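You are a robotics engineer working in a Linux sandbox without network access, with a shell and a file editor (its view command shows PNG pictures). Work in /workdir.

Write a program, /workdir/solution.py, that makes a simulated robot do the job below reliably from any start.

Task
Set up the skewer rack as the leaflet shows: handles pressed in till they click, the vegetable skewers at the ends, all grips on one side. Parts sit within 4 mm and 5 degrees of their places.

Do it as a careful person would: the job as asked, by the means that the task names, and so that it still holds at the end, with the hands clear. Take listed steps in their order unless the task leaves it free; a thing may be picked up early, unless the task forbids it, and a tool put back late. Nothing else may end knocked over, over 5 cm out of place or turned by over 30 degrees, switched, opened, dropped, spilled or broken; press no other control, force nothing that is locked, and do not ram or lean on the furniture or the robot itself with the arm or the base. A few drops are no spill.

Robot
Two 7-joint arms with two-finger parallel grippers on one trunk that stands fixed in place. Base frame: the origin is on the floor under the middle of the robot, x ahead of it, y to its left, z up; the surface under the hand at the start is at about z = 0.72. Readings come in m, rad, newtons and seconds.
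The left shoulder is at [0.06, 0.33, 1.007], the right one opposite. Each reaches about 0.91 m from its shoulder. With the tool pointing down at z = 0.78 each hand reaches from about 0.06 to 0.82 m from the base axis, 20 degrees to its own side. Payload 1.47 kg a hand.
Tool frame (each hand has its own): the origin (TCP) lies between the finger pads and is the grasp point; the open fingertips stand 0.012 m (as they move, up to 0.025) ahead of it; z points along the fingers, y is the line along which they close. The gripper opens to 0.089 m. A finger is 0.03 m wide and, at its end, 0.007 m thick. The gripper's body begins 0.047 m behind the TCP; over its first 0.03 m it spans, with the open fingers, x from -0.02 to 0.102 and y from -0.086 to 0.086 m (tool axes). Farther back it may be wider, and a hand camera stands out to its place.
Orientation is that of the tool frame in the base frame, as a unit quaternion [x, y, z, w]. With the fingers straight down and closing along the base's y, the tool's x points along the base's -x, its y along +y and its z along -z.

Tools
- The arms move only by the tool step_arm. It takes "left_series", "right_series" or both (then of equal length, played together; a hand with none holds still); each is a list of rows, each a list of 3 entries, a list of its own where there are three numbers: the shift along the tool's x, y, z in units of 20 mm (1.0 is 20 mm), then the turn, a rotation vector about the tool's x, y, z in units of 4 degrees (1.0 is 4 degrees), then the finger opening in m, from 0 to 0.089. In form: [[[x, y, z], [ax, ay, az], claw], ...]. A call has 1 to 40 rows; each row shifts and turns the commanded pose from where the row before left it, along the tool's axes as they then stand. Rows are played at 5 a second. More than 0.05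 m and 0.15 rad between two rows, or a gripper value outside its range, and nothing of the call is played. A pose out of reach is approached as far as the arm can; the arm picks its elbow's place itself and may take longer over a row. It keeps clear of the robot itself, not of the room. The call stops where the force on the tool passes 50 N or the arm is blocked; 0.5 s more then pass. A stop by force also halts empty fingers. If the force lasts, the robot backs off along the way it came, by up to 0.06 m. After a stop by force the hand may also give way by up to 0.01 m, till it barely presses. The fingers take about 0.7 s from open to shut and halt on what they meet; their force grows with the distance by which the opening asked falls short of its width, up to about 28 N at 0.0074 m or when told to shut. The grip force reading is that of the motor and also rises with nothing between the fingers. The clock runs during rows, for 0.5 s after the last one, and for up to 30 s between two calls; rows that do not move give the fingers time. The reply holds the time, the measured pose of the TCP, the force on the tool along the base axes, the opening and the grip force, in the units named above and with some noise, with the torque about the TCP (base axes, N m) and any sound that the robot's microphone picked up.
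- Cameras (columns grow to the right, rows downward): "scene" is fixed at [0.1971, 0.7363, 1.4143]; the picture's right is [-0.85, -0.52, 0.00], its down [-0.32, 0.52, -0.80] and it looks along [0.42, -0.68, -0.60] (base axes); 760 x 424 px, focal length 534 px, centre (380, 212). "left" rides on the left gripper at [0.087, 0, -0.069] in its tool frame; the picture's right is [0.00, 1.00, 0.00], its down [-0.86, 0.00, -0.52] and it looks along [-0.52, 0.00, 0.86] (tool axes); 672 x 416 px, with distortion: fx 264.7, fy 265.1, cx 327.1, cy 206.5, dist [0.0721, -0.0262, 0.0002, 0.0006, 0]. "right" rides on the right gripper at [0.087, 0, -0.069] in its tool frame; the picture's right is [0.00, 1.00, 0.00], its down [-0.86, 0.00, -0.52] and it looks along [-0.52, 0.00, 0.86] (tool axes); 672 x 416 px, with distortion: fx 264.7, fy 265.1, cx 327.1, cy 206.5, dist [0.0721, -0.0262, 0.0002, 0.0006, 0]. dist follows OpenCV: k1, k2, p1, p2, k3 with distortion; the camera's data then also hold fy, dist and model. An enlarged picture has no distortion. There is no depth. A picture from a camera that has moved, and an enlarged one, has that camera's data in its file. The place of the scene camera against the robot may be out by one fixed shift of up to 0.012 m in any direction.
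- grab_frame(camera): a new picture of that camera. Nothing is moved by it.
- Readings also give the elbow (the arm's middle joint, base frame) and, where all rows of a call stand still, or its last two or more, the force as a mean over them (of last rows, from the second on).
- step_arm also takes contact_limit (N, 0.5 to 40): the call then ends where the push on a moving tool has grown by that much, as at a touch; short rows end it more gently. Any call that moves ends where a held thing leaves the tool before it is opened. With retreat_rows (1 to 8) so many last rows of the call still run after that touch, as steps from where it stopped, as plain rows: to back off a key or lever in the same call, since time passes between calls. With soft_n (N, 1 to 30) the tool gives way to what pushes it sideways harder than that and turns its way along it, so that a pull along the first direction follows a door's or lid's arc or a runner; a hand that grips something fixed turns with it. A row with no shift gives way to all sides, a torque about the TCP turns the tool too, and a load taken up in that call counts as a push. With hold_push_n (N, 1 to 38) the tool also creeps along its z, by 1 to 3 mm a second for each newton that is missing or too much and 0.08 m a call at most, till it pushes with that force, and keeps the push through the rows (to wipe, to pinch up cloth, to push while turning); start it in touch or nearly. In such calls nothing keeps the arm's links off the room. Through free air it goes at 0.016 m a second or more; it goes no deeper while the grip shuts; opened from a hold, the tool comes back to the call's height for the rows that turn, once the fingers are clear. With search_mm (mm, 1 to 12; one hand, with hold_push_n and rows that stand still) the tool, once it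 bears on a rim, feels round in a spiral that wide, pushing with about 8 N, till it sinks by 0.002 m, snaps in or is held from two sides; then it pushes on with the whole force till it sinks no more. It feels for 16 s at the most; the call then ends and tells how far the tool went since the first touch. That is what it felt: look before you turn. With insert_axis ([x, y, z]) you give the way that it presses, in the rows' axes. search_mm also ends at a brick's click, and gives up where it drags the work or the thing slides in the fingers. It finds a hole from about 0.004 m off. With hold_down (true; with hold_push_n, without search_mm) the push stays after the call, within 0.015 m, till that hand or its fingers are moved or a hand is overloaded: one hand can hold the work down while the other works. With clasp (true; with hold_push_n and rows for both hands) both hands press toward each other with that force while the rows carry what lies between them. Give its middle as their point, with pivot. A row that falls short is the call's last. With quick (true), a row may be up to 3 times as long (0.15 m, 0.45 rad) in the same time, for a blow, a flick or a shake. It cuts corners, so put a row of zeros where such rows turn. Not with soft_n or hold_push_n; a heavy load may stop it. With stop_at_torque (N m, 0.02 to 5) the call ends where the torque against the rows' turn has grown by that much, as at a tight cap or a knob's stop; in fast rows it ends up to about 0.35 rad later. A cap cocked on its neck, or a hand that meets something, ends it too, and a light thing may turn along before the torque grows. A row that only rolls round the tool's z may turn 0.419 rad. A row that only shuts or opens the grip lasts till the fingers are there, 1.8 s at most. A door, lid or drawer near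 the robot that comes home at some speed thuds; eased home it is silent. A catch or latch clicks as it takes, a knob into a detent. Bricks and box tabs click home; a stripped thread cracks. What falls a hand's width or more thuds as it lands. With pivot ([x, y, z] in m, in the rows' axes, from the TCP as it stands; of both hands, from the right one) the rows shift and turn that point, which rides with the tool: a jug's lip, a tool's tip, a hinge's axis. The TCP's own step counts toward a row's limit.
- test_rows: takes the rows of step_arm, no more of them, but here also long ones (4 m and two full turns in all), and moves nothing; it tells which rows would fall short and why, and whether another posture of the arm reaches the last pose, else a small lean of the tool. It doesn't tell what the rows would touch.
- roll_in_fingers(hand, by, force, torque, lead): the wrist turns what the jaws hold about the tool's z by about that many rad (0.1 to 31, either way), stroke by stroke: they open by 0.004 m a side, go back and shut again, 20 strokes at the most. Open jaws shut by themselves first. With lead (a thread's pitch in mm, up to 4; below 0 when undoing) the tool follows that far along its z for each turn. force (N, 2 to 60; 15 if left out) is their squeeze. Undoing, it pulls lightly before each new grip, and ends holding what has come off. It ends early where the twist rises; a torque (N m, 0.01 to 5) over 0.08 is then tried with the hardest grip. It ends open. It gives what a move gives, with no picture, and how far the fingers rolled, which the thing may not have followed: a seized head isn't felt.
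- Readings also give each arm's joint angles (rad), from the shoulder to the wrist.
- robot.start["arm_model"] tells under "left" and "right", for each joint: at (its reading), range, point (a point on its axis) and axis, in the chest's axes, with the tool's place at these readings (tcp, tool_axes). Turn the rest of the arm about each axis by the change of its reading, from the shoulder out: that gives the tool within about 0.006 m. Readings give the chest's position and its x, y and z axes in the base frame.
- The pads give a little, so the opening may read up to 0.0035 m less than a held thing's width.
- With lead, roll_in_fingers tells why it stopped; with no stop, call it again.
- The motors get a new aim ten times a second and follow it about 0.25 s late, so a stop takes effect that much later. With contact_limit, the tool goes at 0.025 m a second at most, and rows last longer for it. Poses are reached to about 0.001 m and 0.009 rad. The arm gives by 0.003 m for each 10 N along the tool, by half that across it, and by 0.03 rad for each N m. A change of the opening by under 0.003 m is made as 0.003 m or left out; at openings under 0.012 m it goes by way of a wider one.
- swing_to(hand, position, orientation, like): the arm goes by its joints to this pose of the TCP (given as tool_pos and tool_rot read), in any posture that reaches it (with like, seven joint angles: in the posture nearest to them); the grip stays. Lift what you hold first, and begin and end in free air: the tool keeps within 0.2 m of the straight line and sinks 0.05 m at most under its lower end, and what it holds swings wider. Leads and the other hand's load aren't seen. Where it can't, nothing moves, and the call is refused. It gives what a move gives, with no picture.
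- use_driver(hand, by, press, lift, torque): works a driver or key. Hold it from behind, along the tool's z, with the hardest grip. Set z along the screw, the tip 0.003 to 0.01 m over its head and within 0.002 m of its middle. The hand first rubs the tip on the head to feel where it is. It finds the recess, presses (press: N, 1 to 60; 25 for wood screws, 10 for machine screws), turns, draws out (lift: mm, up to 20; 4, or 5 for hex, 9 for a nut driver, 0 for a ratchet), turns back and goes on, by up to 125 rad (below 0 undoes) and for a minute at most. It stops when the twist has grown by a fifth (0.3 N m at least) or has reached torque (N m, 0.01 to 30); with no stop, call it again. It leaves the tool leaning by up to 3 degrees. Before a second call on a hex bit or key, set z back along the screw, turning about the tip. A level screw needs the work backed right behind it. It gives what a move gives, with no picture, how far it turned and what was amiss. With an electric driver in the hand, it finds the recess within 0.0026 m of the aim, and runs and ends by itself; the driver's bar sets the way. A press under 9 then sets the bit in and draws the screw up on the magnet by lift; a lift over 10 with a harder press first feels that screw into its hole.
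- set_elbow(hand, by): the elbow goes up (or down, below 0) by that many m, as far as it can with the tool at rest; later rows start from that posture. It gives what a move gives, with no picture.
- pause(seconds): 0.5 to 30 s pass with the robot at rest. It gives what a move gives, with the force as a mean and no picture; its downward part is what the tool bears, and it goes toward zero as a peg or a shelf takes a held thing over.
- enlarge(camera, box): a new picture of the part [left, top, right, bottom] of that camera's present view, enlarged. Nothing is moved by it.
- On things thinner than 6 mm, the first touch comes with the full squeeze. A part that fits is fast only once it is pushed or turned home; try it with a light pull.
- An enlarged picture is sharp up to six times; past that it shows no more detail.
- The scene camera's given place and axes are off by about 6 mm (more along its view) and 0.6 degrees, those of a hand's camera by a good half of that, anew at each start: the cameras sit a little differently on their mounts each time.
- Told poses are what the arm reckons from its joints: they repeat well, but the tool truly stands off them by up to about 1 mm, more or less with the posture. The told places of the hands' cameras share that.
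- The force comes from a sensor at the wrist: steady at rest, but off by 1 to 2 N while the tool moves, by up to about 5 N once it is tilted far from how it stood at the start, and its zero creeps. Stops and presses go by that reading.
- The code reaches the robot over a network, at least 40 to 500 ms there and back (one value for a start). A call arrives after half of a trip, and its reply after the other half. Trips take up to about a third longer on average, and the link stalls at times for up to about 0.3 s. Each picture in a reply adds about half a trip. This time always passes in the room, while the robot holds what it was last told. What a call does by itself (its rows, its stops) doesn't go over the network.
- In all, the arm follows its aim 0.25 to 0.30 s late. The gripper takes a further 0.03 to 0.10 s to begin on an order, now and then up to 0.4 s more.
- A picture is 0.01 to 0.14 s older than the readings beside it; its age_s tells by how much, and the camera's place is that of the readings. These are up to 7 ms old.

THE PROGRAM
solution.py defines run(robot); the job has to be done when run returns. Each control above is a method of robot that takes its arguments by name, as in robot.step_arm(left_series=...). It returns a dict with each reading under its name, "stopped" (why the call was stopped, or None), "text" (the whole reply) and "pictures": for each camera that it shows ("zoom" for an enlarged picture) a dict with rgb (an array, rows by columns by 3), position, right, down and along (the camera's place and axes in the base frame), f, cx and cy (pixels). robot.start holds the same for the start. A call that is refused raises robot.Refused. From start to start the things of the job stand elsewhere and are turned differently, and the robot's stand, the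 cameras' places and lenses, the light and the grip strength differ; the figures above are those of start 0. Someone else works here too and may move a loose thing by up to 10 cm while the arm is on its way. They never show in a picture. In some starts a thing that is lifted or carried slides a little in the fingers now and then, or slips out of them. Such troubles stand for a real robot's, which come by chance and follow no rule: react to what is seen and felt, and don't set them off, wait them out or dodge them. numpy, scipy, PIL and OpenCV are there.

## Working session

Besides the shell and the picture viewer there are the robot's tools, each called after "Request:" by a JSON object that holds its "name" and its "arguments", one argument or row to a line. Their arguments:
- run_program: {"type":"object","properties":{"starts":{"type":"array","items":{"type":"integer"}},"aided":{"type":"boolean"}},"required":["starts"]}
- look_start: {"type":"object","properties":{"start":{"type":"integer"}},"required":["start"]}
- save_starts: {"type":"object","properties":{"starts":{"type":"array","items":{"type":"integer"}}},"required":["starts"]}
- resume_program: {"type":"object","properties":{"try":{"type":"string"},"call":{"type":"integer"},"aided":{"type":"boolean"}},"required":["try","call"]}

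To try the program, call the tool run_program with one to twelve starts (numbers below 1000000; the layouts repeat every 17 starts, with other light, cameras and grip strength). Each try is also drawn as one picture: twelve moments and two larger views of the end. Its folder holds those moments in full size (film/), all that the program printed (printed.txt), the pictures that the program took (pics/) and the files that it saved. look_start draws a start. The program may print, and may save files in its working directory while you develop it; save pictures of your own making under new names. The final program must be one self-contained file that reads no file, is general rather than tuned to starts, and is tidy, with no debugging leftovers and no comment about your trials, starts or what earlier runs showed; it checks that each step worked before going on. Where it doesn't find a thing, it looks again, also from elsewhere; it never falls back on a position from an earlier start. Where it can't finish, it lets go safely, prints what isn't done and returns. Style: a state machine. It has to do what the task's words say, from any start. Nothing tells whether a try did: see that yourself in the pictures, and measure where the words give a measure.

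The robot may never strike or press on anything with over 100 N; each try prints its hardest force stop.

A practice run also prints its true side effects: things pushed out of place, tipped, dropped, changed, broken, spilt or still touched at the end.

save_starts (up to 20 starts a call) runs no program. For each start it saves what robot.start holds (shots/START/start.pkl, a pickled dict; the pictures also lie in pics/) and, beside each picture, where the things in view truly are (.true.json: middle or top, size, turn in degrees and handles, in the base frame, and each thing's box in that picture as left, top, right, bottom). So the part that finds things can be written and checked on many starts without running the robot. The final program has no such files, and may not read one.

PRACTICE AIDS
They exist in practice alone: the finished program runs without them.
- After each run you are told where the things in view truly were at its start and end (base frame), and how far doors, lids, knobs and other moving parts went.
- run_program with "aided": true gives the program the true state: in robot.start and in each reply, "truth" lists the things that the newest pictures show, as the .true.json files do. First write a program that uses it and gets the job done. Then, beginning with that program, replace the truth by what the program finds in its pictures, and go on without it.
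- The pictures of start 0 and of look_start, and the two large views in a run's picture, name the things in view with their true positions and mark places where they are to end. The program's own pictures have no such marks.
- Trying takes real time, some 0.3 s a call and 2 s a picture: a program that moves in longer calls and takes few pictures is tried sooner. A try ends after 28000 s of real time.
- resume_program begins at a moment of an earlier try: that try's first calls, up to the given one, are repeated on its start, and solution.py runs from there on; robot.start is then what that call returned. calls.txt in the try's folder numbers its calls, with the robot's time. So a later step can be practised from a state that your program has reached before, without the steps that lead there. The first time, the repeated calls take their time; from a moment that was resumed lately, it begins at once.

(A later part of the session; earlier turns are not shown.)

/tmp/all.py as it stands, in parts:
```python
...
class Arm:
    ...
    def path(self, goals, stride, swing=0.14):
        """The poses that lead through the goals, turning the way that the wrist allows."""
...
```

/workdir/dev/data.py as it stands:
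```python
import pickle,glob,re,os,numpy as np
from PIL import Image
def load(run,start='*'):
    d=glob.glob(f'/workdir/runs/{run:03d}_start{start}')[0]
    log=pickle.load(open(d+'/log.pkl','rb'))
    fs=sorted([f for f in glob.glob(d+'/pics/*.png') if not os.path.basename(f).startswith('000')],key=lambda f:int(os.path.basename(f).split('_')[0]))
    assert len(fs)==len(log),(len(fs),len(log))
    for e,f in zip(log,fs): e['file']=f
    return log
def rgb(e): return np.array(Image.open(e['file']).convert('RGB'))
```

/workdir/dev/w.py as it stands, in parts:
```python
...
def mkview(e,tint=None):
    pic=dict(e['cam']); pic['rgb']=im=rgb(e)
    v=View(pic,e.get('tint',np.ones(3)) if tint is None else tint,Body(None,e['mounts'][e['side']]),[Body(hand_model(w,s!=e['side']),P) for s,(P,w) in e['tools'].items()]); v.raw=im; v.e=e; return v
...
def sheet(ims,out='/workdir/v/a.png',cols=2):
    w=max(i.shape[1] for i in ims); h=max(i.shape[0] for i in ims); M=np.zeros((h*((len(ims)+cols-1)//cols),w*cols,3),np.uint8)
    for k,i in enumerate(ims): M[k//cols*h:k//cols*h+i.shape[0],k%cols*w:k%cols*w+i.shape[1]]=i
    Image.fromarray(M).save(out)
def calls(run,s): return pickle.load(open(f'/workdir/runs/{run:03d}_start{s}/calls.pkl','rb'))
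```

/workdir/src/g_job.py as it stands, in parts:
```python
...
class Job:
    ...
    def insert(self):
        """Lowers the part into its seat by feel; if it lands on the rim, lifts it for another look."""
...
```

Request:
{"name": "run_program", "arguments": {
  "starts": [71,74,76,80,67,78],
  "aided": true
}}

```text
start 71: the program ran to its end; ended at 1229 s after 544 calls; force stops 0; side effects: none; picture: runs/029_start71/film.png
truly, at the start (base frame, m): skewer rack base middle [0.588, 0.036, 0.731], turned 157.0 degrees; drip pan middle [0.697, 0.304, 0.733], turned -92.0 degrees; notched rail middle [0.527, 0.315, 0.756], turned -101.0 degrees; notched rail middle [0.581, 0.304, 0.756], turned -101.0 degrees; vegetable skewer middle [0.685, -0.248, 0.737], turned -91.0 degrees; lamb skewer middle [0.686, -0.207, 0.737], turned -93.0 degrees; lamb skewer middle [0.683, -0.289, 0.737], turned -91.0 degrees; lamb skewer middle [0.679, -0.412, 0.737], turned -92.0 degrees; lamb skewer middle [0.682, -0.33, 0.737], turned -91.0 degrees; vegetable skewer middle [0.681, -0.371, 0.737], turned -92.0 degrees; rack handle middle [0.482, 0.385, 0.765], turned -11.0 degrees; rack handle middle [0.459, 0.267, 0.765], turned -11.0 degrees; skewer platter middle [0.686, -0.309, 0.725], turned -92.0 degrees; rail holder middle [0.525, 0.315, 0.73], turned -101.0 degrees; skewer rack leaflet middle [0.932, 0.145, 0.838], turned -90.0 degrees; press spindle middle [0.66, 0.52, 0.772], turned -90.0 degrees
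truly, at the end (base frame, m): skewer rack base middle [0.588, 0.036, 0.731], turned 157.0 degrees; drip pan middle [0.589, 0.037, 0.741], turned 157.0 degrees; notched rail middle [0.617, 0.102, 0.758], turned 157.0 degrees; notched rail middle [0.561, -0.028, 0.758], turned 157.0 degrees; vegetable skewer middle [0.684, -0.256, 0.737], turned -87.0 degrees; lamb skewer middle [0.657, -0.012, 0.772], turned 0.0 degrees; lamb skewer middle [0.62, -0.001, 0.783], turned -111.0 degrees; lamb skewer middle [0.574, 0.029, 0.783], turned -31.0 degrees; lamb skewer middle [0.528, -0.324, 0.738], turned 65.0 degrees; vegetable skewer middle [0.687, -0.371, 0.737], turned -91.0 degrees; rack handle middle [0.471, 0.086, 0.767], turned -23.0 degrees; rack handle middle [0.706, -0.015, 0.767], turned -23.0 degrees; rail holder middle [0.526, 0.315, 0.73], turned -101.0 degrees; press lid middle [0.55, 0.51, 0.737], turned -90.0 degrees; press spindle middle [0.66, 0.52, 0.772], turned -90.0 degrees; skewer platter middle [0.686, -0.309, 0.725], turned -92.0 degrees

start 74: the program ran to its end; ended at 1145 s after 511 calls; force stops 0; side effects: none; picture: runs/029_start74/film.png
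truly, at the start (base frame, m): skewer rack base middle [0.663, 0.044, 0.731], turned 162.0 degrees; drip pan middle [0.757, 0.35, 0.733], turned -119.0 degrees; notched rail middle [0.496, 0.32, 0.756], turned -54.0 degrees; notched rail middle [0.541, 0.352, 0.756], turned -54.0 degrees; vegetable skewer middle [0.66, -0.189, 0.737], turned -91.0 degrees; lamb skewer middle [0.662, -0.148, 0.737], turned -93.0 degrees; lamb skewer middle [0.658, -0.23, 0.737], turned -92.0 degrees; lamb skewer middle [0.653, -0.353, 0.737], turned -93.0 degrees; lamb skewer middle [0.657, -0.271, 0.737], turned -91.0 degrees; vegetable skewer middle [0.655, -0.312, 0.737], turned -92.0 degrees; rack handle middle [0.414, 0.335, 0.765], turned 36.0 degrees; rack handle middle [0.484, 0.238, 0.765], turned 36.0 degrees; rail holder middle [0.495, 0.319, 0.73], turned -54.0 degrees; skewer platter middle [0.661, -0.251, 0.725], turned -92.0 degrees
truly, at the end (base frame, m): skewer rack base middle [0.627, 0.052, 0.731], turned 162.0 degrees; drip pan middle [0.629, 0.054, 0.741], turned 163.0 degrees; notched rail middle [0.606, -0.015, 0.758], turned -18.0 degrees; notched rail middle [0.65, 0.12, 0.758], turned -18.0 degrees; vegetable skewer middle [0.705, 0.014, 0.778], turned -17.0 degrees; lamb skewer middle [0.673, 0.024, 0.778], turned -18.0 degrees; lamb skewer middle [0.576, 0.056, 0.778], turned -18.0 degrees; lamb skewer middle [0.641, 0.037, 0.778], turned -18.0 degrees; lamb skewer middle [0.608, 0.045, 0.778], turned -18.0 degrees; vegetable skewer middle [0.544, 0.068, 0.778], turned -18.0 degrees; rack handle middle [0.506, 0.091, 0.767], turned -18.0 degrees; rack handle middle [0.749, 0.014, 0.767], turned -18.0 degrees; rail holder middle [0.494, 0.319, 0.73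], turned -54.0 degrees; skewer platter middle [0.661, -0.251, 0.725], turned -92.0 degrees; press lid middle [0.6, 0.56, 0.737], turned -90.0 degrees; press spindle middle [0.71, 0.57, 0.772], turned -90.0 degrees

start 76: the program ran to its end; ended at 1139 s after 529 calls; force stops 2, the hardest at 90 N; side effects: none; picture: runs/029_start76/film.png
truly, at the start (base frame, m): skewer rack base middle [0.585, 0.06, 0.731], turned 27.0 degrees; drip pan middle [0.715, 0.331, 0.733], turned -83.0 degrees; notched rail middle [0.536, 0.356, 0.756], turned -77.0 degrees; notched rail middle [0.59, 0.369, 0.756], turned -77.0 degrees; vegetable skewer middle [0.633, -0.169, 0.737], turned -92.0 degrees; lamb skewer middle [0.635, -0.128, 0.737], turned -94.0 degrees; lamb skewer middle [0.631, -0.21, 0.737], turned -93.0 degrees; lamb skewer middle [0.624, -0.333, 0.737], turned -94.0 degrees; lamb skewer middle [0.628, -0.251, 0.737], turned -92.0 degrees; vegetable skewer middle [0.626, -0.292, 0.737], turned -93.0 degrees; rack handle middle [0.466, 0.402, 0.765], turned 13.0 degrees; rack handle middle [0.493, 0.285, 0.765], turned 13.0 degrees; skewer platter middle [0.632, -0.23, 0.725], turned -93.0 degrees; rail holder middle [0.534, 0.356, 0.73], turned -77.0 degrees
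truly, at the end (base frame, m): skewer rack base middle [0.584, 0.061, 0.731], turned 27.0 degrees; drip pan middle [0.582, 0.061, 0.741], turned -153.0 degrees; notched rail middle [0.615, -0.001, 0.758], turned -153.0 degrees; notched rail middle [0.551, 0.125, 0.758], turned -153.0 degrees; vegetable skewer middle [0.665, 0.086, 0.778], turned 26.0 degrees; lamb skewer middle [0.634, 0.072, 0.778], turned 27.0 degrees; lamb skewer middle [0.605, 0.056, 0.778], turned 27.0 degrees; lamb skewer middle [0.574, 0.042, 0.778], turned 27.0 degrees; lamb skewer middle [0.544, 0.025, 0.778], turned 26.0 degrees; vegetable skewer middle [0.514, 0.009, 0.778], turned 26.0 degrees; rack handle middle [0.47, 0.003, 0.767], turned 27.0 degrees; rack handle middle [0.698, 0.119, 0.767], turned 27.0 degrees; rail holder middle [0.535, 0.356, 0.73], turned -77.0 degrees; skewer platter middle [0.632, -0.233, 0.725], turned -93.0 degrees; press lid middle [0.55, 0.56, 0.737], turned -90.0 degrees; press spindle middle [0.66, 0.57, 0.772], turned -90.0 degrees

start 80: the program ran to its end; ended at 1046 s after 480 calls; force stops 0; side effects: none; picture: runs/029_start80/film.png
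truly, at the start (base frame, m): skewer rack base middle [0.588, 0.051, 0.731], turned -174.0 degrees; drip pan middle [0.73, 0.301, 0.733], turned -86.0 degrees; notched rail middle [0.52, 0.308, 0.756], turned -69.0 degrees; notched rail middle [0.571, 0.328, 0.756], turned -69.0 degrees; vegetable skewer middle [0.652, -0.159, 0.737], turned -86.0 degrees; lamb skewer middle [0.65, -0.118, 0.737], turned -88.0 degrees; lamb skewer middle [0.654, -0.2, 0.737], turned -87.0 degrees; lamb skewer middle [0.659, -0.323, 0.737], turned -88.0 degrees; lamb skewer middle [0.655, -0.241, 0.737], turned -86.0 degrees; vegetable skewer middle [0.657, -0.282, 0.737], turned -87.0 degrees; rack handle middle [0.444, 0.343, 0.765], turned 21.0 degrees; rack handle middle [0.488, 0.232, 0.765], turned 21.0 degrees; rail holder middle [0.518, 0.308, 0.73], turned -69.0 degrees; skewer platter middle [0.657, -0.22, 0.725], turned -87.0 degrees
truly, at the end (base frame, m): skewer rack base middle [0.588, 0.051, 0.731], turned -174.0 degrees; drip pan middle [0.587, 0.053, 0.741], turned -174.0 degrees; notched rail middle [0.595, -0.019, 0.758], turned -174.0 degrees; notched rail middle [0.58, 0.122, 0.758], turned -174.0 degrees; vegetable skewer middle [0.674, 0.047, 0.778], turned 6.0 degrees; lamb skewer middle [0.641, 0.044, 0.778], turned 6.0 degrees; lamb skewer middle [0.607, 0.041, 0.778], turned 6.0 degrees; lamb skewer middle [0.539, 0.032, 0.778], turned 6.0 degrees; lamb skewer middle [0.573, 0.037, 0.778], turned 6.0 degrees; vegetable skewer middle [0.505, 0.031, 0.778], turned 6.0 degrees; rack handle middle [0.46, 0.038, 0.767], turned 6.0 degrees; rack handle middle [0.715, 0.065, 0.767], turned 6.0 degrees; rail holder middle [0.519, 0.309, 0.73], turned -70.0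 degrees; press lid middle [0.55, 0.51, 0.737], turned -90.0 degrees; press spindle middle [0.66, 0.52, 0.772], turned -90.0 degrees; skewer platter middle [0.657, -0.22, 0.725], turned -87.0 degrees

start 67: the program ran to its end; ended at 940 s after 454 calls; force stops 0; side effects: none; picture: runs/029_start67/film.png
truly, at the start (base frame, m): skewer rack base middle [0.591, 0.023, 0.731], turned 168.0 degrees; drip pan middle [0.782, 0.296, 0.733], turned -77.0 degrees; notched rail middle [0.585, 0.318, 0.756], turned -105.0 degrees; notched rail middle [0.638, 0.304, 0.756], turned -105.0 degrees; vegetable skewer middle [0.659, -0.224, 0.737], turned -64.0 degrees; lamb skewer middle [0.642, -0.186, 0.737], turned -66.0 degrees; lamb skewer middle [0.677, -0.261, 0.737], turned -64.0 degrees; lamb skewer middle [0.729, -0.372, 0.737], turned -65.0 degrees; lamb skewer middle [0.694, -0.298, 0.737], turned -64.0 degrees; vegetable skewer middle [0.712, -0.335, 0.737], turned -65.0 degrees; rack handle middle [0.545, 0.391, 0.765], turned -15.0 degrees; rack handle middle [0.513, 0.276, 0.765], turned -15.0 degrees; rail holder middle [0.583, 0.319, 0.73], turned -105.0 degrees; skewer platter middle [0.688, -0.278, 0.725], turned -65.0 degrees
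truly, at the end (base frame, m): skewer rack base middle [0.591, 0.023, 0.731], turned 168.0 degrees; drip pan middle [0.592, 0.024, 0.741], turned 169.0 degrees; notched rail middle [0.605, 0.091, 0.758], turned 168.0 degrees; notched rail middle [0.576, -0.048, 0.758], turned 168.0 degrees; vegetable skewer middle [0.672, -0.007, 0.778], turned -12.0 degrees; lamb skewer middle [0.638, 0.0, 0.778], turned -12.0 degrees; lamb skewer middle [0.606, 0.009, 0.778], turned -12.0 degrees; lamb skewer middle [0.538, 0.021, 0.778], turned -11.0 degrees; lamb skewer middle [0.572, 0.014, 0.778], turned -12.0 degrees; vegetable skewer middle [0.505, 0.027, 0.778], turned -12.0 degrees; rack handle middle [0.465, 0.049, 0.767], turned -12.0 degrees; rack handle middle [0.716, -0.004, 0.767], turned -12.0 degrees; rail holder middle [0.582, 0.319, 0.73], turned -105.0 degrees; skewer platter middle [0.689, -0.279, 0.725], turned -65.0 degrees; press lid middle [0.6, 0.51, 0.737], turned -90.0 degrees; press spindle middle [0.71, 0.52, 0.772], turned -90.0 degrees

start 78: the program ran to its end; ended at 875 s after 436 calls; force stops 1, the hardest at 72 N; side effects: none; picture: runs/029_start78/film.png
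truly, at the start (base frame, m): skewer rack base middle [0.524, 0.035, 0.731], turned 0.0 degrees; drip pan middle [0.801, 0.237, 0.733], turned -92.0 degrees; notched rail middle [0.595, 0.273, 0.756], turned -84.0 degrees; notched rail middle [0.65, 0.278, 0.756], turned -84.0 degrees; vegetable skewer middle [0.627, -0.172, 0.737], turned -91.0 degrees; lamb skewer middle [0.628, -0.13, 0.737], turned -93.0 degrees; lamb skewer middle [0.625, -0.213, 0.737], turned -91.0 degrees; lamb skewer middle [0.621, -0.335, 0.737], turned -92.0 degrees; lamb skewer middle [0.624, -0.254, 0.737], turned -91.0 degrees; vegetable skewer middle [0.623, -0.294, 0.737], turned -92.0 degrees; rack handle middle [0.531, 0.327, 0.765], turned 6.0 degrees; rack handle middle [0.543, 0.208, 0.765], turned 6.0 degrees; skewer platter middle [0.628, -0.233, 0.725], turned -92.0 degrees; rail holder middle [0.593, 0.273, 0.73], turned -84.0 degrees
truly, at the end (base frame, m): skewer rack base middle [0.524, 0.035, 0.731], turned 0.0 degrees; drip pan middle [0.526, 0.037, 0.741], turned 180.0 degrees; notched rail middle [0.524, -0.034, 0.758], turned 180.0 degrees; notched rail middle [0.524, 0.106, 0.758], turned 180.0 degrees; vegetable skewer middle [0.61, 0.022, 0.778], turned 0.0 degrees; lamb skewer middle [0.576, 0.022, 0.778], turned 0.0 degrees; lamb skewer middle [0.542, 0.022, 0.778], turned 0.0 degrees; lamb skewer middle [0.474, 0.022, 0.778], turned 0.0 degrees; lamb skewer middle [0.508, 0.023, 0.778], turned 0.0 degrees; vegetable skewer middle [0.44, 0.021, 0.778], turned 0.0 degrees; rack handle middle [0.396, 0.036, 0.767], turned 0.0 degrees; rack handle middle [0.652, 0.035, 0.767], turned 0.0 degrees; rail holder middle [0.592, 0.273, 0.73], turned -84.0 degrees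; skewer platter middle [0.628, -0.233, 0.725], turned -92.0 degrees; press lid middle [0.6, 0.51, 0.737], turned -90.0 degrees; press spindle middle [0.71, 0.52, 0.772], turned -90.0 degrees
```

```bash
cd /workdir; cp dev/final_027.py solution.py; for s in 71 74 76 80 67 78; do echo "== $s"; grep -E "INJ|TIP|neighbour|likeliest|^[a-z_]+:|STOPPED|DROP|JUDGE|give_up|CRASH|Error" runs/029_start$s/out.txt | cut -c1-120 | uniq | head -44; done
```

```text
== 71
     neighbour [  1.2 -44.2] misses 0
    INJ close 21
     neighbour [  2.7 -28.4] misses 0
grasp: the fingers met something above the lamb skewer
     neighbour [  2.7 -29.3] misses 1
     neighbour [ 0.6 32.8] misses 0
    INJ edge
    #74 likeliest 0.56 err [ 1.8 -3.2  2.3] yaw -13.8 tilt 1.6/90 cpu 70
    #77 likeliest 0.57 err [ 1.8 -3.   2.2] yaw -13.7 tilt 1.6/90 cpu 116
     TIP -45 right
     neighbour [ 7.4 54.4] misses 0
     neighbour [ 0.6 41. ] misses 0
    INJ close 18
     neighbour [-0.5 27.6] misses 0
      STOPPED stopped in row 6 (right hand): the held thing left the tool; the commanded pose is now the measured one t 
carry: the right arm stopped: stopped in row 6 (right hand): the held thing left the tool; the commanded pose is now the
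    DROP lamb from [0.587, -0.387, 0.737] tool [0.588, -0.387, 0.924] [([0.628, 0.003, 0.779], -104.0, 90), ([0.597, 0.0
    #101 likeliest 0.60 err [ 0.5 -4.   2.4] yaw -0.8 tilt 0.9/0 cpu 171
    #104 likeliest 0.61 err [ 0.5 -3.3  1.9] yaw -0.4 tilt 0.9/0 cpu 212
     TIP -45 right
     neighbour [25.6 29.2] misses 0
     neighbour [-11.9 109.6] misses 0
    INJ edge
    #115 likeliest 0.59 err [ 0.5 -3.9  2.2] yaw -12.3 tilt 0.7/90 cpu 254
    #118 likeliest 0.60 err [ 0.5 -4.   1.7] yaw -12.3 tilt 0.7/90 cpu 293
     TIP -45 right
     neighbour [  3.5 -19.4] misses 0
align: the lamb skewer does not show in the fingers
survey: the lamb skewer is not in its seat
align: the lamb skewer does not show in the fingers
      STOPPED stopped in row 14 (right hand): the held thing left the tool; the commanded pose is now the measured one t
survey: the right arm stopped: stopped in row 14 (right hand): the held thing left the tool; the commanded pose is now t
    DROP lamb from [0.589, -0.323, 0.738] tool [0.526, -0.332, 0.985] [([0.657, -0.012, 0.772], 0.0, 85), ([0.62, -0.001
survey: the views of the base do not agree
survey: the base is not where it was
survey: the views of the base do not agree
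give_up t=1206 call 535 
JUDGE BAD p1.4 r1.6/0/4 r1.2/0/4 h0.6 h0.8 l-11.6/-88/88 l27.6/-8/4 l8.7/-8/4 l41.2/-8/4 v-250.5/-64/0 v-363.2/-64/0
== 74
     neighbour [  0.2 -44.2] misses 0
    INJ close 21
     neighbour [  2.  -28.1] misses 0
     neighbour [ 1.  33.5] misses 0
    INJ edge
    #75 likeliest 0.65 err [0.8 0.9 1. ] yaw -0.2 tilt 0.6/0 cpu 67
    #78 likeliest 0.65 err [0.7 0.8 1.2] yaw -0.2 tilt 0.6/0 cpu 110
     TIP -45 right
     neighbour [-0.1 39.5] misses 0
     neighbour [-0.4 36.8] misses 0
    INJ close 18
     neighbour [ 1.5 23.7] misses 0
     neighbour [-7.4 36.1] misses 0
    INJ edge
    #100 likeliest 0.62 err [-0.6  1.1  1.5] yaw 0.2 tilt 0.4/0 cpu 156
    #103 likeliest 0.63 err [-0.4  1.   1.7] yaw 0.2 tilt 0.0/0 cpu 195
     TIP -45 right
     neighbour [-8.9 47.6] misses 0
     neighbour [  13.4 -129.6] misses 0
    INJ close 20
     neighbour [  2.4 -28.6] misses 0
    INJ edge
    #123 likeliest 0.67 err [0.6 0.6 0.2] yaw -0.3 tilt 0.2/0 cpu 240
    #126 likeliest 0.67 err [0.3 0.6 0.8] yaw -0.3 tilt 1.4/0 cpu 282
     TIP -45 right
JUDGE ok p2.8 r1.2 r1.1 h1.8 h1.0 l1.8 l3.7 l1.5 l1.9 v1.8 v3.2
== 76
     neighbour [  0.9 -44.2] misses 0
      STOPPED stopped in row 3 (right hand): the force on the tool passed its limit at 90 N (the readings are from after
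carry: the right arm stopped: stopped in row 3 (right hand): the force on the tool passed its limit at 90 N (the reading
     neighbour [ -0.8 -42.7] misses 0
    INJ close 19
     neighbour [  0.9 -25.8] misses 0
     neighbour [-0.9 39.5] misses 0
    INJ edge
    #84 likeliest 0.66 err [-1.4 -0.9  0.2] yaw 0.0 tilt 0.3/0 cpu 75
    #87 likeliest 0.66 err [-1.5 -1.1 -0. ] yaw 0.1 tilt 0.2/0 cpu 116
     TIP -39 right
     neighbour [-11.6 -16.1] misses 0
grasp: the fingers met something above the lamb skewer
    #94 likeliest 0.66 err [-1.2 -1.4  0.8] yaw -0.0 tilt 0.5/0 cpu 165
    #97 likeliest 0.66 err [-1.1 -1.3  0.3] yaw -0.1 tilt 0.5/0 cpu 205
     TIP -39 right
     neighbour [ 0.4 49.6] misses 1
     neighbour [-11.5 -18.4] misses 0
grasp: the fingers met something above the lamb skewer
     neighbour [-11.8 -19. ] misses 1
grasp: the fingers met something above the lamb skewer
     neighbour [-11.2 -17.5] misses 2
    INJ close 24
     neighbour [  3.4 -24.9] misses 0
      STOPPED stopped in row 8 (right hand): the force on the tool passed its limit at 50 N (the readings are from after
     neighbour [  -2.4 -128. ] misses 0
    INJ close 17
     neighbour [  1.7 -23.5] misses 0
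JUDGE ok p2.0 r1.7/0/4 r1.3 h0.9 h0.9 l1.7 l-0.6 l1.1 l-1.2 v-1.4 v-1.9
== 80
     neighbour [  0.6 -44.2] misses 0
    INJ close 21
     neighbour [  3.3 -28.3] misses 0
     neighbour [ 0.8 30. ] misses 0
    INJ edge
    #70 likeliest 0.61 err [1.3 0.4 1.7] yaw -0.4 tilt 0.8/0 cpu 65
    #73 likeliest 0.62 err [1.2 0.3 0.1] yaw -0.5 tilt 0.9/0 cpu 108
     TIP -39 right
     neighbour [  1.5 -32.2] misses 0
     neighbour [ -0.8 -38.5] misses 0
    INJ close 18
     neighbour [  0.6 -25.5] misses 0
     neighbour [ 1.2 31.9] misses 0
    INJ edge
    #92 likeliest 0.59 err [1.3 0.6 0.9] yaw -0.7 tilt 0.1/18 cpu 155
    #95 likeliest 0.60 err [0.4 0.2 0.5] yaw -0.3 tilt 0.8/18 cpu 198
     TIP -39 right
     neighbour [ 1.8 53.6] misses 0
     neighbour [   9.2 -121.5] misses 0
    INJ close 20
     neighbour [  3.4 -27.1] misses 0
    INJ edge
    #115 likeliest 0.64 err [-0.2 -0.3  0.9] yaw 0.3 tilt 1.2/0 cpu 244
    #118 likeliest 0.64 err [ 0.9 -0.3 -0.7] yaw 0.3 tilt 0.8/0 cpu 284
     TIP -39 right
JUDGE ok p2.2 r0.7 r0.8 h0.9 h0.7 l1.5 l1.8 l1.3 l-0.5 v0.7 v2.1
== 67
     neighbour [  0.1 -44.8] misses 0
    INJ close 21
     neighbour [  3.8 -28.3] misses 0
     neighbour [ 1.2 31. ] misses 0
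    INJ edge
    #68 likeliest 0.61 err [ 2.9  0.1 -0.4] yaw 0.6 tilt 1.2/0 cpu 66
    #71 likeliest 0.61 err [ 2.7 -0.   0. ] yaw 0.6 tilt 1.0/0 cpu 111
     TIP -45 right
     neighbour [ 4.5 37.8] misses 0
     neighbour [  4.5 -69.5] misses 0
    INJ close 18
     neighbour [  0.2 -22.9] misses 0
     neighbour [ 8.8 18.3] misses 0
grasp: the fingers met something above the lamb skewer
     neighbour [ 8.2 20.2] misses 1
    INJ no reach
     neighbour [  -4.2 -145.6] misses 0
    INJ close 20
     neighbour [  1.7 -26.4] misses 0
    INJ no reach
JUDGE ok p1.4 r1.6/-0/4 r1.6/-0/4 h1.4 h0.7 l0.5 l2.8 l0.9 l1.1 v0.5 v0.2
== 78
     neighbour [  1.3 -45.2] misses 0
      STOPPED stopped in row 3 (right hand): the force on the tool passed its limit at 72 N (the readings are from after
carry: the right arm stopped: stopped in row 3 (right hand): the force on the tool passed its limit at 72 N (the reading
     neighbour [ 1.3 40. ] misses 0
    INJ close 19
     neighbour [ 1.9 28. ] misses 0
     neighbour [ -0.3 -38.4] misses 0
    INJ edge
    #79 likeliest 0.63 err [-1.2 -0.2  0.2] yaw 0.0 tilt 1.0/0 cpu 74
    #82 likeliest 0.64 err [-1.2 -0.2 -0.2] yaw 0.0 tilt 0.7/0 cpu 116
     TIP -39 right
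     neighbour [  2.6 -31.5] misses 0
     neighbour [ 0.6 41. ] misses 0
    INJ close 24
     neighbour [ 4.2 28.3] misses 0
     neighbour [  43.6 -138.4] misses 0
    INJ close 17
     neighbour [  1.4 -26.9] misses 0
JUDGE ok p2.8 r2.0/-0/4 r0.1 h0.1 h1.1 l1.1 l1.1 l1.8 l1.1 v1.1 v-1.1
```

```bash
cd /workdir; grep -E "fingers (left|right)|surveyed" runs/029_start71/out.txt | head -5| cut -c1-150; awk '/INJ close 21/{p=1} p' runs/029_start71/out.txt | grep -vE "track base|search base" | sed -E 's/\| base.*//' | cut -c1-140 | head -105; echo ======; grep -B12 -A8 "limit at 50 N" runs/029_start76/out.txt | cut -c1-330
```

```text
    fingers left [0.77] [ 0.8 -3.1  1.8] tint [ 99.9  98.5 101.6]
    fingers right [0.72] [-2.2 -0.7 -0.9] tint [ 98.1  99.8 102.1]
    surveyed err [-1.4  0.5  0. ] yaw -0.1 tilt 0.0/0 slips [1.4, 0.9, 1.1, 1.5, 1.2, 0.5] sup 0.76
    surveyed err [-1.  -0.3  0. ] yaw -0.0 tilt 0.0/0 slips [1.0, 0.5, 0.9] sup 0.78
    surveyed err [-2.6  2.1  0. ] yaw -0.5 tilt 0.0/0 slips [0.6, 1.1, 1.2] sup 0.71
    INJ close 21
approach t=343 call 205 lamb
    #59 track lamb [0.73] err [ 0.5 -3.5 -0.2] yaw 0.1 tilt 0.1/0
    #60 track lamb [0.74] err [ 0.7 -3.7 -0.1] yaw -0.2 tilt 0.1/0
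     right hold pitch/roll [ 0. -0.] err [ 0.8 -3.7 -0. ] yaw -0.2 tilt 0.0/0
     neighbour [  2.7 -28.4] misses 0
  grasp t=345 call 209 
grasp: the fingers met something above the lamb skewer
recover t=349 call 211 
survey t=353 call 214 
    surveyed err [-2.9  2.2  0. ] yaw -0.6 tilt 0.0/0 slips [0.6, 1.1, 1.2] sup 0.71
approach t=377 call 224 lamb
    #65 track lamb [0.71] err [ 0.5 -4.3  0. ] yaw -0.5 tilt 0.0/0
    #66 track lamb [0.74] err [ 0.9 -4.6  0. ] yaw -0.4 tilt 0.0/0
     right hold pitch/roll [ 8.  -7.9] err [ 0.8 -4.3 -0. ] yaw -0.2 tilt 0.0/0
     neighbour [  2.7 -29.3] misses 1
  grasp t=382 call 228 
     width 0.0112
    #68 measure 0.59 moved [-0.1 -0.1  1.1 -0.5 -0.3  0.1] err [-1.3 -2.5  0.4] yaw -0.3 tilt 0.6/1 
  insert t=406 call 242 
     height 0.7 push [ 0.  -0.3  1.2] -> let_go
    #70 measure 0.69 moved [-0.  -0.2  0.9 -4.2  0.1  0.3] err [-1.  -2.4  0.5] yaw -0.3 tilt 4.2/0 
approach t=418 call 252 lamb
    #72 track lamb [0.68] err [ 0.5 -2.4  0.2] yaw -0.3 tilt 0.1/0
    #73 track lamb [0.7] err [ 1.2 -2.7  0.2] yaw -0.5 tilt 0.1/0
     right hold pitch/roll [ 0. -0.] err [ 1.3 -2.6  0. ] yaw -0.4 tilt 0.0/0
     neighbour [ 0.6 32.8] misses 0
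  grasp t=424 call 256 
     width 0.0112
    INJ edge
seek t=438 call 265 lamb
    #74 likeliest 0.56 err [ 1.8 -3.2  2.3] yaw -13.8 tilt 1.6/90 cpu 70
    #77 likeliest 0.57 err [ 1.8 -3.   2.2] yaw -13.7 tilt 1.6/90 cpu 116
  reach t=499 call 277 
     TIP -45 right
     right relay False hold [ 3.3 -1.3 18.2] [-0.1  0.1 -1. ] tilt 5
     neighbour [ 7.4 54.4] misses 0
  grasp t=536 call 279 
     width 0.0112
    #81 measure 0.47 moved [0.6 0.1 0.1 0.3 5.1 1.5] err [ 0.8 -2.8 10.7] yaw 8.0 tilt 45.1/153 
    #83 measure 0.53 moved [-0.   0.  -0.6 -0.2  1.7  0.3] err [ 1.3 -1.   5.5] yaw 3.4 tilt 45.0/150 
    #85 measure 0.55 moved [-0.1 -0.  -0.6  0.   0.5 -0. ] err [ 0.6 -1.4  4. ] yaw 3.0 tilt 45.0/150 
  insert t=572 call 302 
     height 3.7 push [-1.3  0.2  6.2] -> let_go
    #87 measure 0.69 moved [-2.3 -0.4  1.  -3.6 -0.1  0.1] err [-1.4 -3.1  0.9] yaw 0.5 tilt 3.6/180 
approach t=586 call 314 lamb
    #89 track lamb [0.43, 0.69, 0.68, 0.53] err [ 1.1 -2.8  0.6] yaw -0.1 tilt 0.2/0
approach t=591 call 316 lamb
    #90 track lamb [0.69] err [ 1.5 -2.4  0.6] yaw -0.6 tilt 0.2/0
    #91 track lamb [0.72] err [ 0.8 -2.3  0.7] yaw -0.7 tilt 0.2/0
     right hold pitch/roll [ 0. -0.] err [ 1.  -2.4  0. ] yaw -0.8 tilt 0.0/0
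     neighbour [ 0.6 41. ] misses 0
  grasp t=594 call 320 
     width 0.0112
    INJ close 18
approach t=608 call 329 lamb
    #92 track lamb [0.69] err [ 1.3 -2.6 -0.1] yaw -0.4 tilt 0.0/0
    #93 track lamb [0.71] err [ 0.4 -2.5  0.3] yaw -0.5 tilt 0.0/0
     right hold pitch/roll [ 0. -0.] err [ 0.5 -2.5  0.1] yaw -0.4 tilt 0.0/0
     neighbour [-0.5 27.6] misses 0
  grasp t=610 call 333 
     width 0.0112
      STOPPED stopped in row 6 (right hand): the held thing left the tool; the commanded pose is now the measured one t 621.2 call 341 [[0.5
carry: the right arm stopped: stopped in row 6 (right hand): the held thing left the tool; the commanded pose is now the measured one
recover t=621 call 341 
    DROP lamb from [0.587, -0.387, 0.737] tool [0.588, -0.387, 0.924] [([0.628, 0.003, 0.779], -104.0, 90), ([0.597, 0.014, 0.778], 156.0, 1
survey t=623 call 345 
    surveyed err [-2.1  1.9  0. ] yaw -0.6 tilt 0.0/0 slips [0.2, 1.0, 0.8] sup 0.68
    sits lamb True [0.66] [-1.2  2.   3.4 -1.4 -0.4 -1.6] err [-2.2 -3.9  2.9] yaw 78.9 tilt 1.4/90
    sits lamb True [0.73] [-2.8 -0.5  1.4 -1.5 -0.2 -0.3] err [-1.6 -3.2  1.7] yaw 0.1 tilt 1.5/180
seek t=657 call 354 lamb
    #101 likeliest 0.60 err [ 0.5 -4.   2.4] yaw -0.8 tilt 0.9/0 cpu 171
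    #104 likeliest 0.61 err [ 0.5 -3.3  1.9] yaw -0.4 tilt 0.9/0 cpu 212
  reach t=718 call 366 
     TIP -45 right
     right relay False hold [ 3.3 -1.3 18.2] [-0.1  0.1 -1. ] tilt 5
     neighbour [25.6 29.2] misses 0
  grasp t=756 call 368 
     width 0.0112
    #108 measure 0.59 moved [-0.6 -0.  -0.2  0.1  0.3  0.8] err [-0.7 -2.9  0.2] yaw -0.4 tilt 45.0/45 
  insert t=788 call 383 
     height 2.8 push [-0.1  0.   8.9] -> let_go
    #110 measure 0.66 moved [-0.8 -1.5 -0.1 -1.5  0.1 -0.2] err [-1.4 -3.4 -0.3] yaw 0.2 tilt 1.5/0 
    #112 search lamb [0.7, 0.53, 0.47, 0.47] ['err [ 0.  -4.2  0.4] yaw 79.0 tilt 0.2/90']
approach t=803 call 394 lamb
    #113 track lamb [0.68] err [ 1.5 -2.6  0.1] yaw 79.7 tilt 0.2/90
    #114 track lamb [0.7] err [ 0.8 -2.2  0.4] yaw 79.7 tilt 0.2/90
     right hold pitch/roll [ 0. -0.] err [ 0.8 -2.3  0. ] yaw 79.7 tilt 0.0/90
     neighbour [-11.9 109.6] misses 0
  grasp t=809 call 398 
     width 0.0112
    INJ edge
seek t=824 call 407 lamb
    #115 likeliest 0.59 err [ 0.5 -3.9  2.2] yaw -12.3 tilt 0.7/90 cpu 254
    #118 likeliest 0.60 err [ 0.5 -4.   1.7] yaw -12.3 tilt 0.7/90 cpu 293
  reach t=885 call 419 
     TIP -45 right
     right relay False hold [ 3.2  0.  17. ] [-0.1 -0.  -1. ] tilt 3
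     neighbour [  3.5 -19.4] misses 0
  grasp t=922 call 421 
     width 0.0112
    #122 measure 0.12 moved [-1.4  0.1  0.2 -0.1  0.9  0.5] err [ -7.8 -58.2 104.9] yaw 0.2 tilt 44.9/0 
align: the lamb skewer does not show in the fingers
recover t=946 call 436 
survey t=953 call 437 
======
    #121 track lamb [0.69] err [ 0.2 -1.3 -0.2] yaw 0.2 tilt 0.0/0
     right hold pitch/roll [  0. -12.] err [ 0.1 -1.1 -0. ] yaw 0.2 tilt 0.0/0
     neighbour [-11.2 -17.5] misses 2
  grasp t=912 call 410 
     width 0.0108
    INJ close 24
approach t=928 call 419 lamb
    #122 track lamb [0.66] err [-0.7 -2.2  0.2] yaw 0.1 tilt 0.0/0
    #123 track lamb [0.68] err [ 1.3 -2.8  0. ] yaw -0.0 tilt 0.0/0
     right hold pitch/roll [ 0. -0.] err [ 1.3 -2.5 -0. ] yaw 0.1 tilt 0.0/0
     neighbour [  3.4 -24.9] misses 0
  grasp t=931 call 423 
      STOPPED stopped in row 8 (right hand): the force on the tool passed its limit at 50 N (the readings are from after the stop); the commanded pose is now the measured one t 934.9 call 425 [[0.5348, -0.2714, 0.7552]]
     width 0.0111
    #124 track base [0.56, 0.54, 0.13, 0.17] err [-0.8  0.3  0.6] yaw -0.2 tilt 0.0/0
    #125 measure 0.61 moved [-1.1  0.1  0.4  0.1 -0.3  0.2] err [-0.4  0.2  0.9] yaw 0.6 tilt 0.3/0 | base err [-1.7 -0.7  0. ] yaw -0.4 
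  insert t=960 call 437 
     height 0.8 push [0.2 0.2 1.5] -> let_go
    #127 measure 0.66 moved [ 0.3  0.6  0.8  2.7 -0.1  0.2] err [0.4 1.7 0.9] yaw 0.8 tilt 2.7/0 | base err [-1.7 -0.7  0. ] yaw -0.4 
    #129 search vegetable [0.78, 0.74, 0.47, 0.46, 0.4] ['err [-1.3 -1.8 -0.3] yaw -0.1 tilt 0.0/0', 'err [-2.2 -2.5 -0.1] yaw -0.7 tilt 0.1/0']
approach t=972 call 446 vegetable
```

```bash
cd /workdir; cat > /tmp/a.py <<'E'
import sys; sys.path.insert(0,'/workdir/dev')
from w import *
C=calls(29,76)
for i in range(422,428):
    n,k,r=C[i]; print(i,n,len(k.get('right_series',[])),k.get('contact_limit'),r['t'],r['right_tool_pos'],r['right_wrist_force'],r['right_width'],r['stopped'])
print(C[424][2]['text'][-500:])
L=load(29,76); print([(t['name'][:6],t['centre'],t['yaw'],t['tilt']) for t in L[122]['truth'] if 'skewer' in t['name'] and t['centre'][2]<0.76])
ims=[mkview(L[123]).raw]
L=load(29,71)
for i in (70,71,80,81,82,83,84,85,86,87,88,121,122,123):
    print(i,L[i]['tag'],[(t['centre'],t['yaw'],t['tilt']) for t in L[i]['truth'] if 'lamb' in t['name'] and t['centre'][2]>0.76])
sheet(ims+[mkview(L[i]).raw for i in (81,82,121,122,123)])
E
python /tmp/a.py
```

```text
Traceback (most recent call last):
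  File "/tmp/a.py", line 5, in <module>
    n,k,r=C[i]; print(i,n,len(k.get('right_series',[])),k.get('contact_limit'),r['t'],r['right_tool_pos'],r['right_wrist_force'],r['right_width'],r['stopped'])
                                                                               ~^^^^^
KeyError: 't'
```

View /workdir/v/a.png

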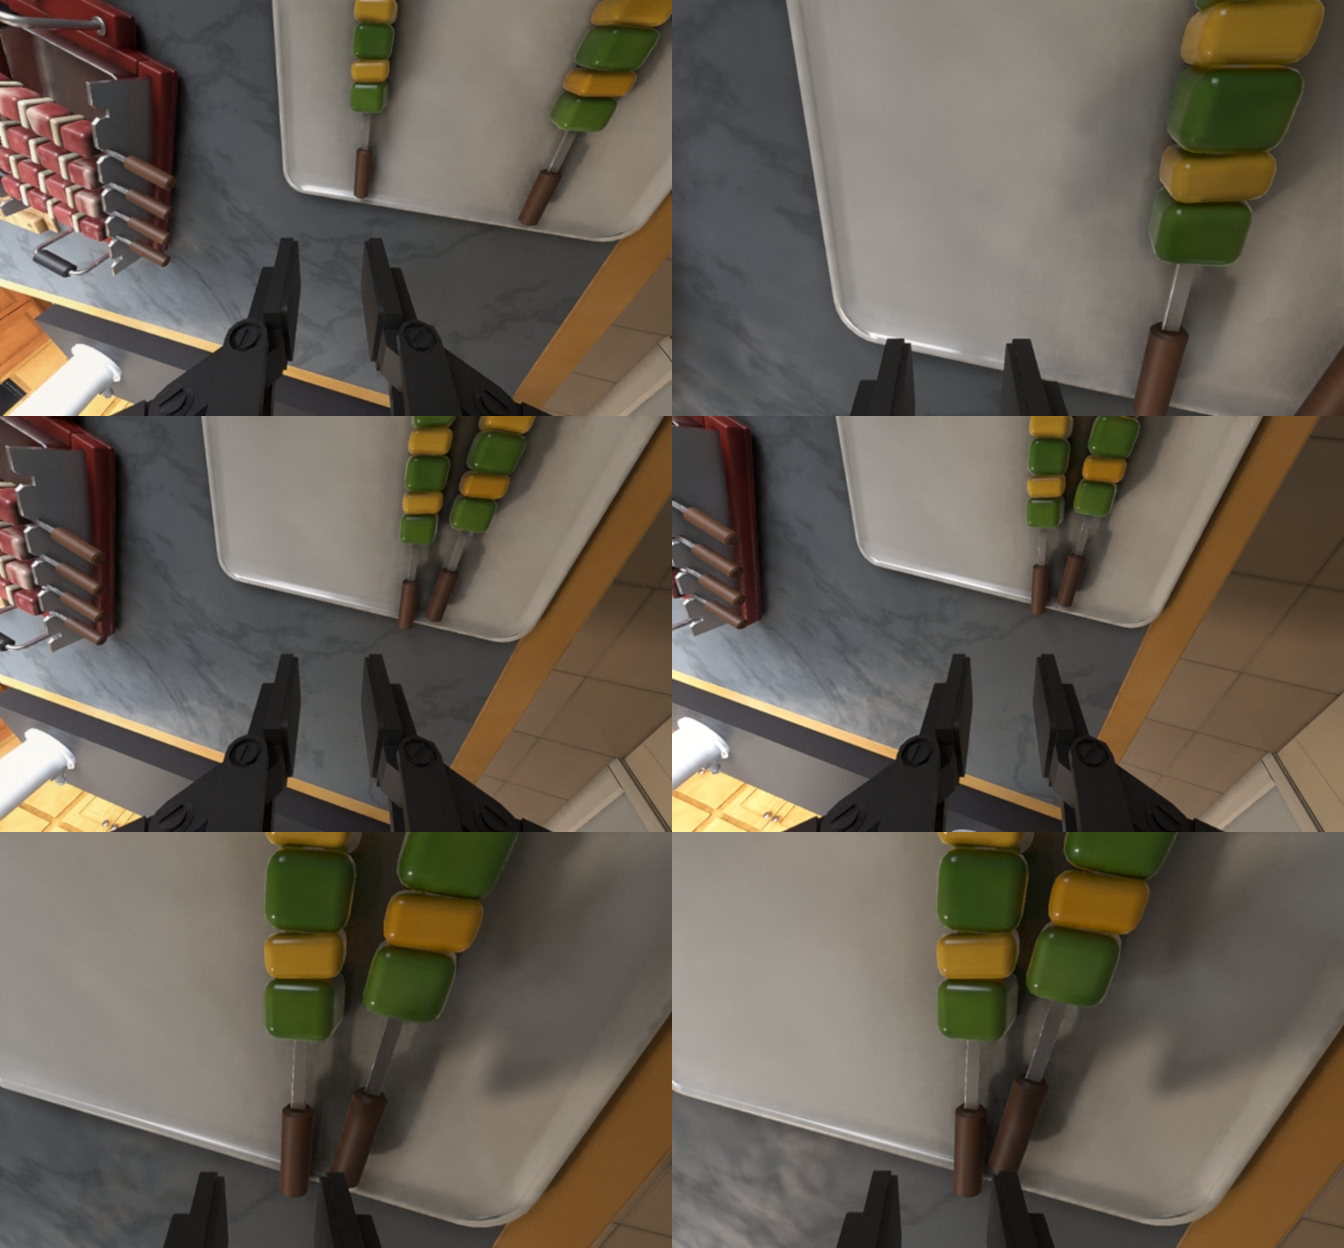

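```bash
cd /workdir; sed -i 's/range(422,428)/range(423,428)/' /tmp/a.py; python /tmp/a.py
```

```text
423 step_arm 2 None 932.5 [0.536, -0.2703, 0.7842] [0.4, 0.3, -0.8] 0.0281 None
424 step_arm 8 4 934.9 [0.5348, -0.2714, 0.7552] [0.4, 0.1, 0.0] 0.0281 stopped in row 8 (right hand): the force on the tool passed its limit at 50 N (the readings are from after the stop); the commanded pose is now the measured one
425 step_arm 3 None 936.3 [0.5347, -0.2712, 0.7572] [-0.1, -0.1, -0.1] 0.0281 None
426 step_arm 1 None 937.6 [0.5346, -0.2711, 0.7572] [0.2, 0.3, -0.5] 0.0111 None
427 step_arm 5 None 939.3 [0.5343, -0.2709, 0.7868] [0.3, 0.0, -1.8] 0.0111 None
.0281
right_finger_force: 0.1
right_joint angles: [1.068, 0.668, -0.953, 2.159, 0.838, 0.74, -0.436]
right_elbow: [0.1971, -0.1699, 1.218]
right joints allow a turn about the tool's z of: [3.665, -3.84]
chest position: [-0.0, 0.0, 1.0068]
chest axes: [[1.0, 0.0, 0.0], [0.0, 1.0, 0.0], [0.0, 0.0, 1.0]]
stops so far: 2, the hardest at 90 N
stopped in row 8 (right hand): the force on the tool passed its limit at 50 N (the readings are from after the stop); the commanded pose is now the measured one
[('skewer', [0.584, 0.061, 0.731], 27.0, 0), ('vegeta', [0.632, -0.172, 0.737], -92.0, 0), ('lamb s', [0.623, -0.269, 0.737], -91.0, 0), ('vegeta', [0.626, -0.294, 0.737], -91.0, 0), ('skewer', [0.632, -0.233, 0.725], -93.0, 0)]
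70 check [([0.629, 0.002, 0.778], -23.0, 0)]
71 check [([0.629, 0.002, 0.778], -23.0, 0)]
80 carry [([0.629, 0.002, 0.778], -23.0, 0), ([0.608, 0.008, 0.898], 146.0, 153)]
81 align [([0.63, 0.002, 0.778], -23.0, 0), ([0.608, 0.008, 0.821], 146.0, 153)]
82 align [([0.63, 0.002, 0.778], -23.0, 0), ([0.608, 0.008, 0.821], 146.0, 153)]
83 align [([0.628, 0.002, 0.78], -24.0, 82), ([0.604, 0.011, 0.794], 152.0, 150)]
84 align [([0.628, 0.002, 0.78], -24.0, 82), ([0.604, 0.011, 0.794], 152.0, 150)]
85 align [([0.628, 0.003, 0.779], -108.0, 90), ([0.602, 0.011, 0.794], 153.0, 150)]
86 align [([0.628, 0.003, 0.779], -108.0, 90), ([0.602, 0.011, 0.794], 153.0, 150)]
87 check [([0.628, 0.003, 0.779], -104.0, 90), ([0.597, 0.014, 0.778], 156.0, 180)]
88 check [([0.628, 0.003, 0.779], -104.0, 90), ([0.597, 0.014, 0.778], 156.0, 180)]
121 carry [([0.629, 0.005, 0.78], -84.0, 90), ([0.598, 0.016, 0.778], 157.0, 180), ([0.568, 0.032, 0.778], -23.0, 0), ([0.573, -0.059, 0.834], 61.0, 129)]
122 align [([0.641, -0.002, 0.78], 142.0, 91), ([0.598, 0.017, 0.778], 156.0, 180), ([0.568, 0.032, 0.778], -24.0, 0), ([0.577, -0.064, 0.818], 62.0, 134)]
123 align [([0.641, -0.002, 0.78], 142.0, 91), ([0.598, 0.017, 0.778], 156.0, 180), ([0.568, 0.032, 0.778], -24.0, 0), ([0.577, -0.064, 0.818], 62.0, 134)]
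```

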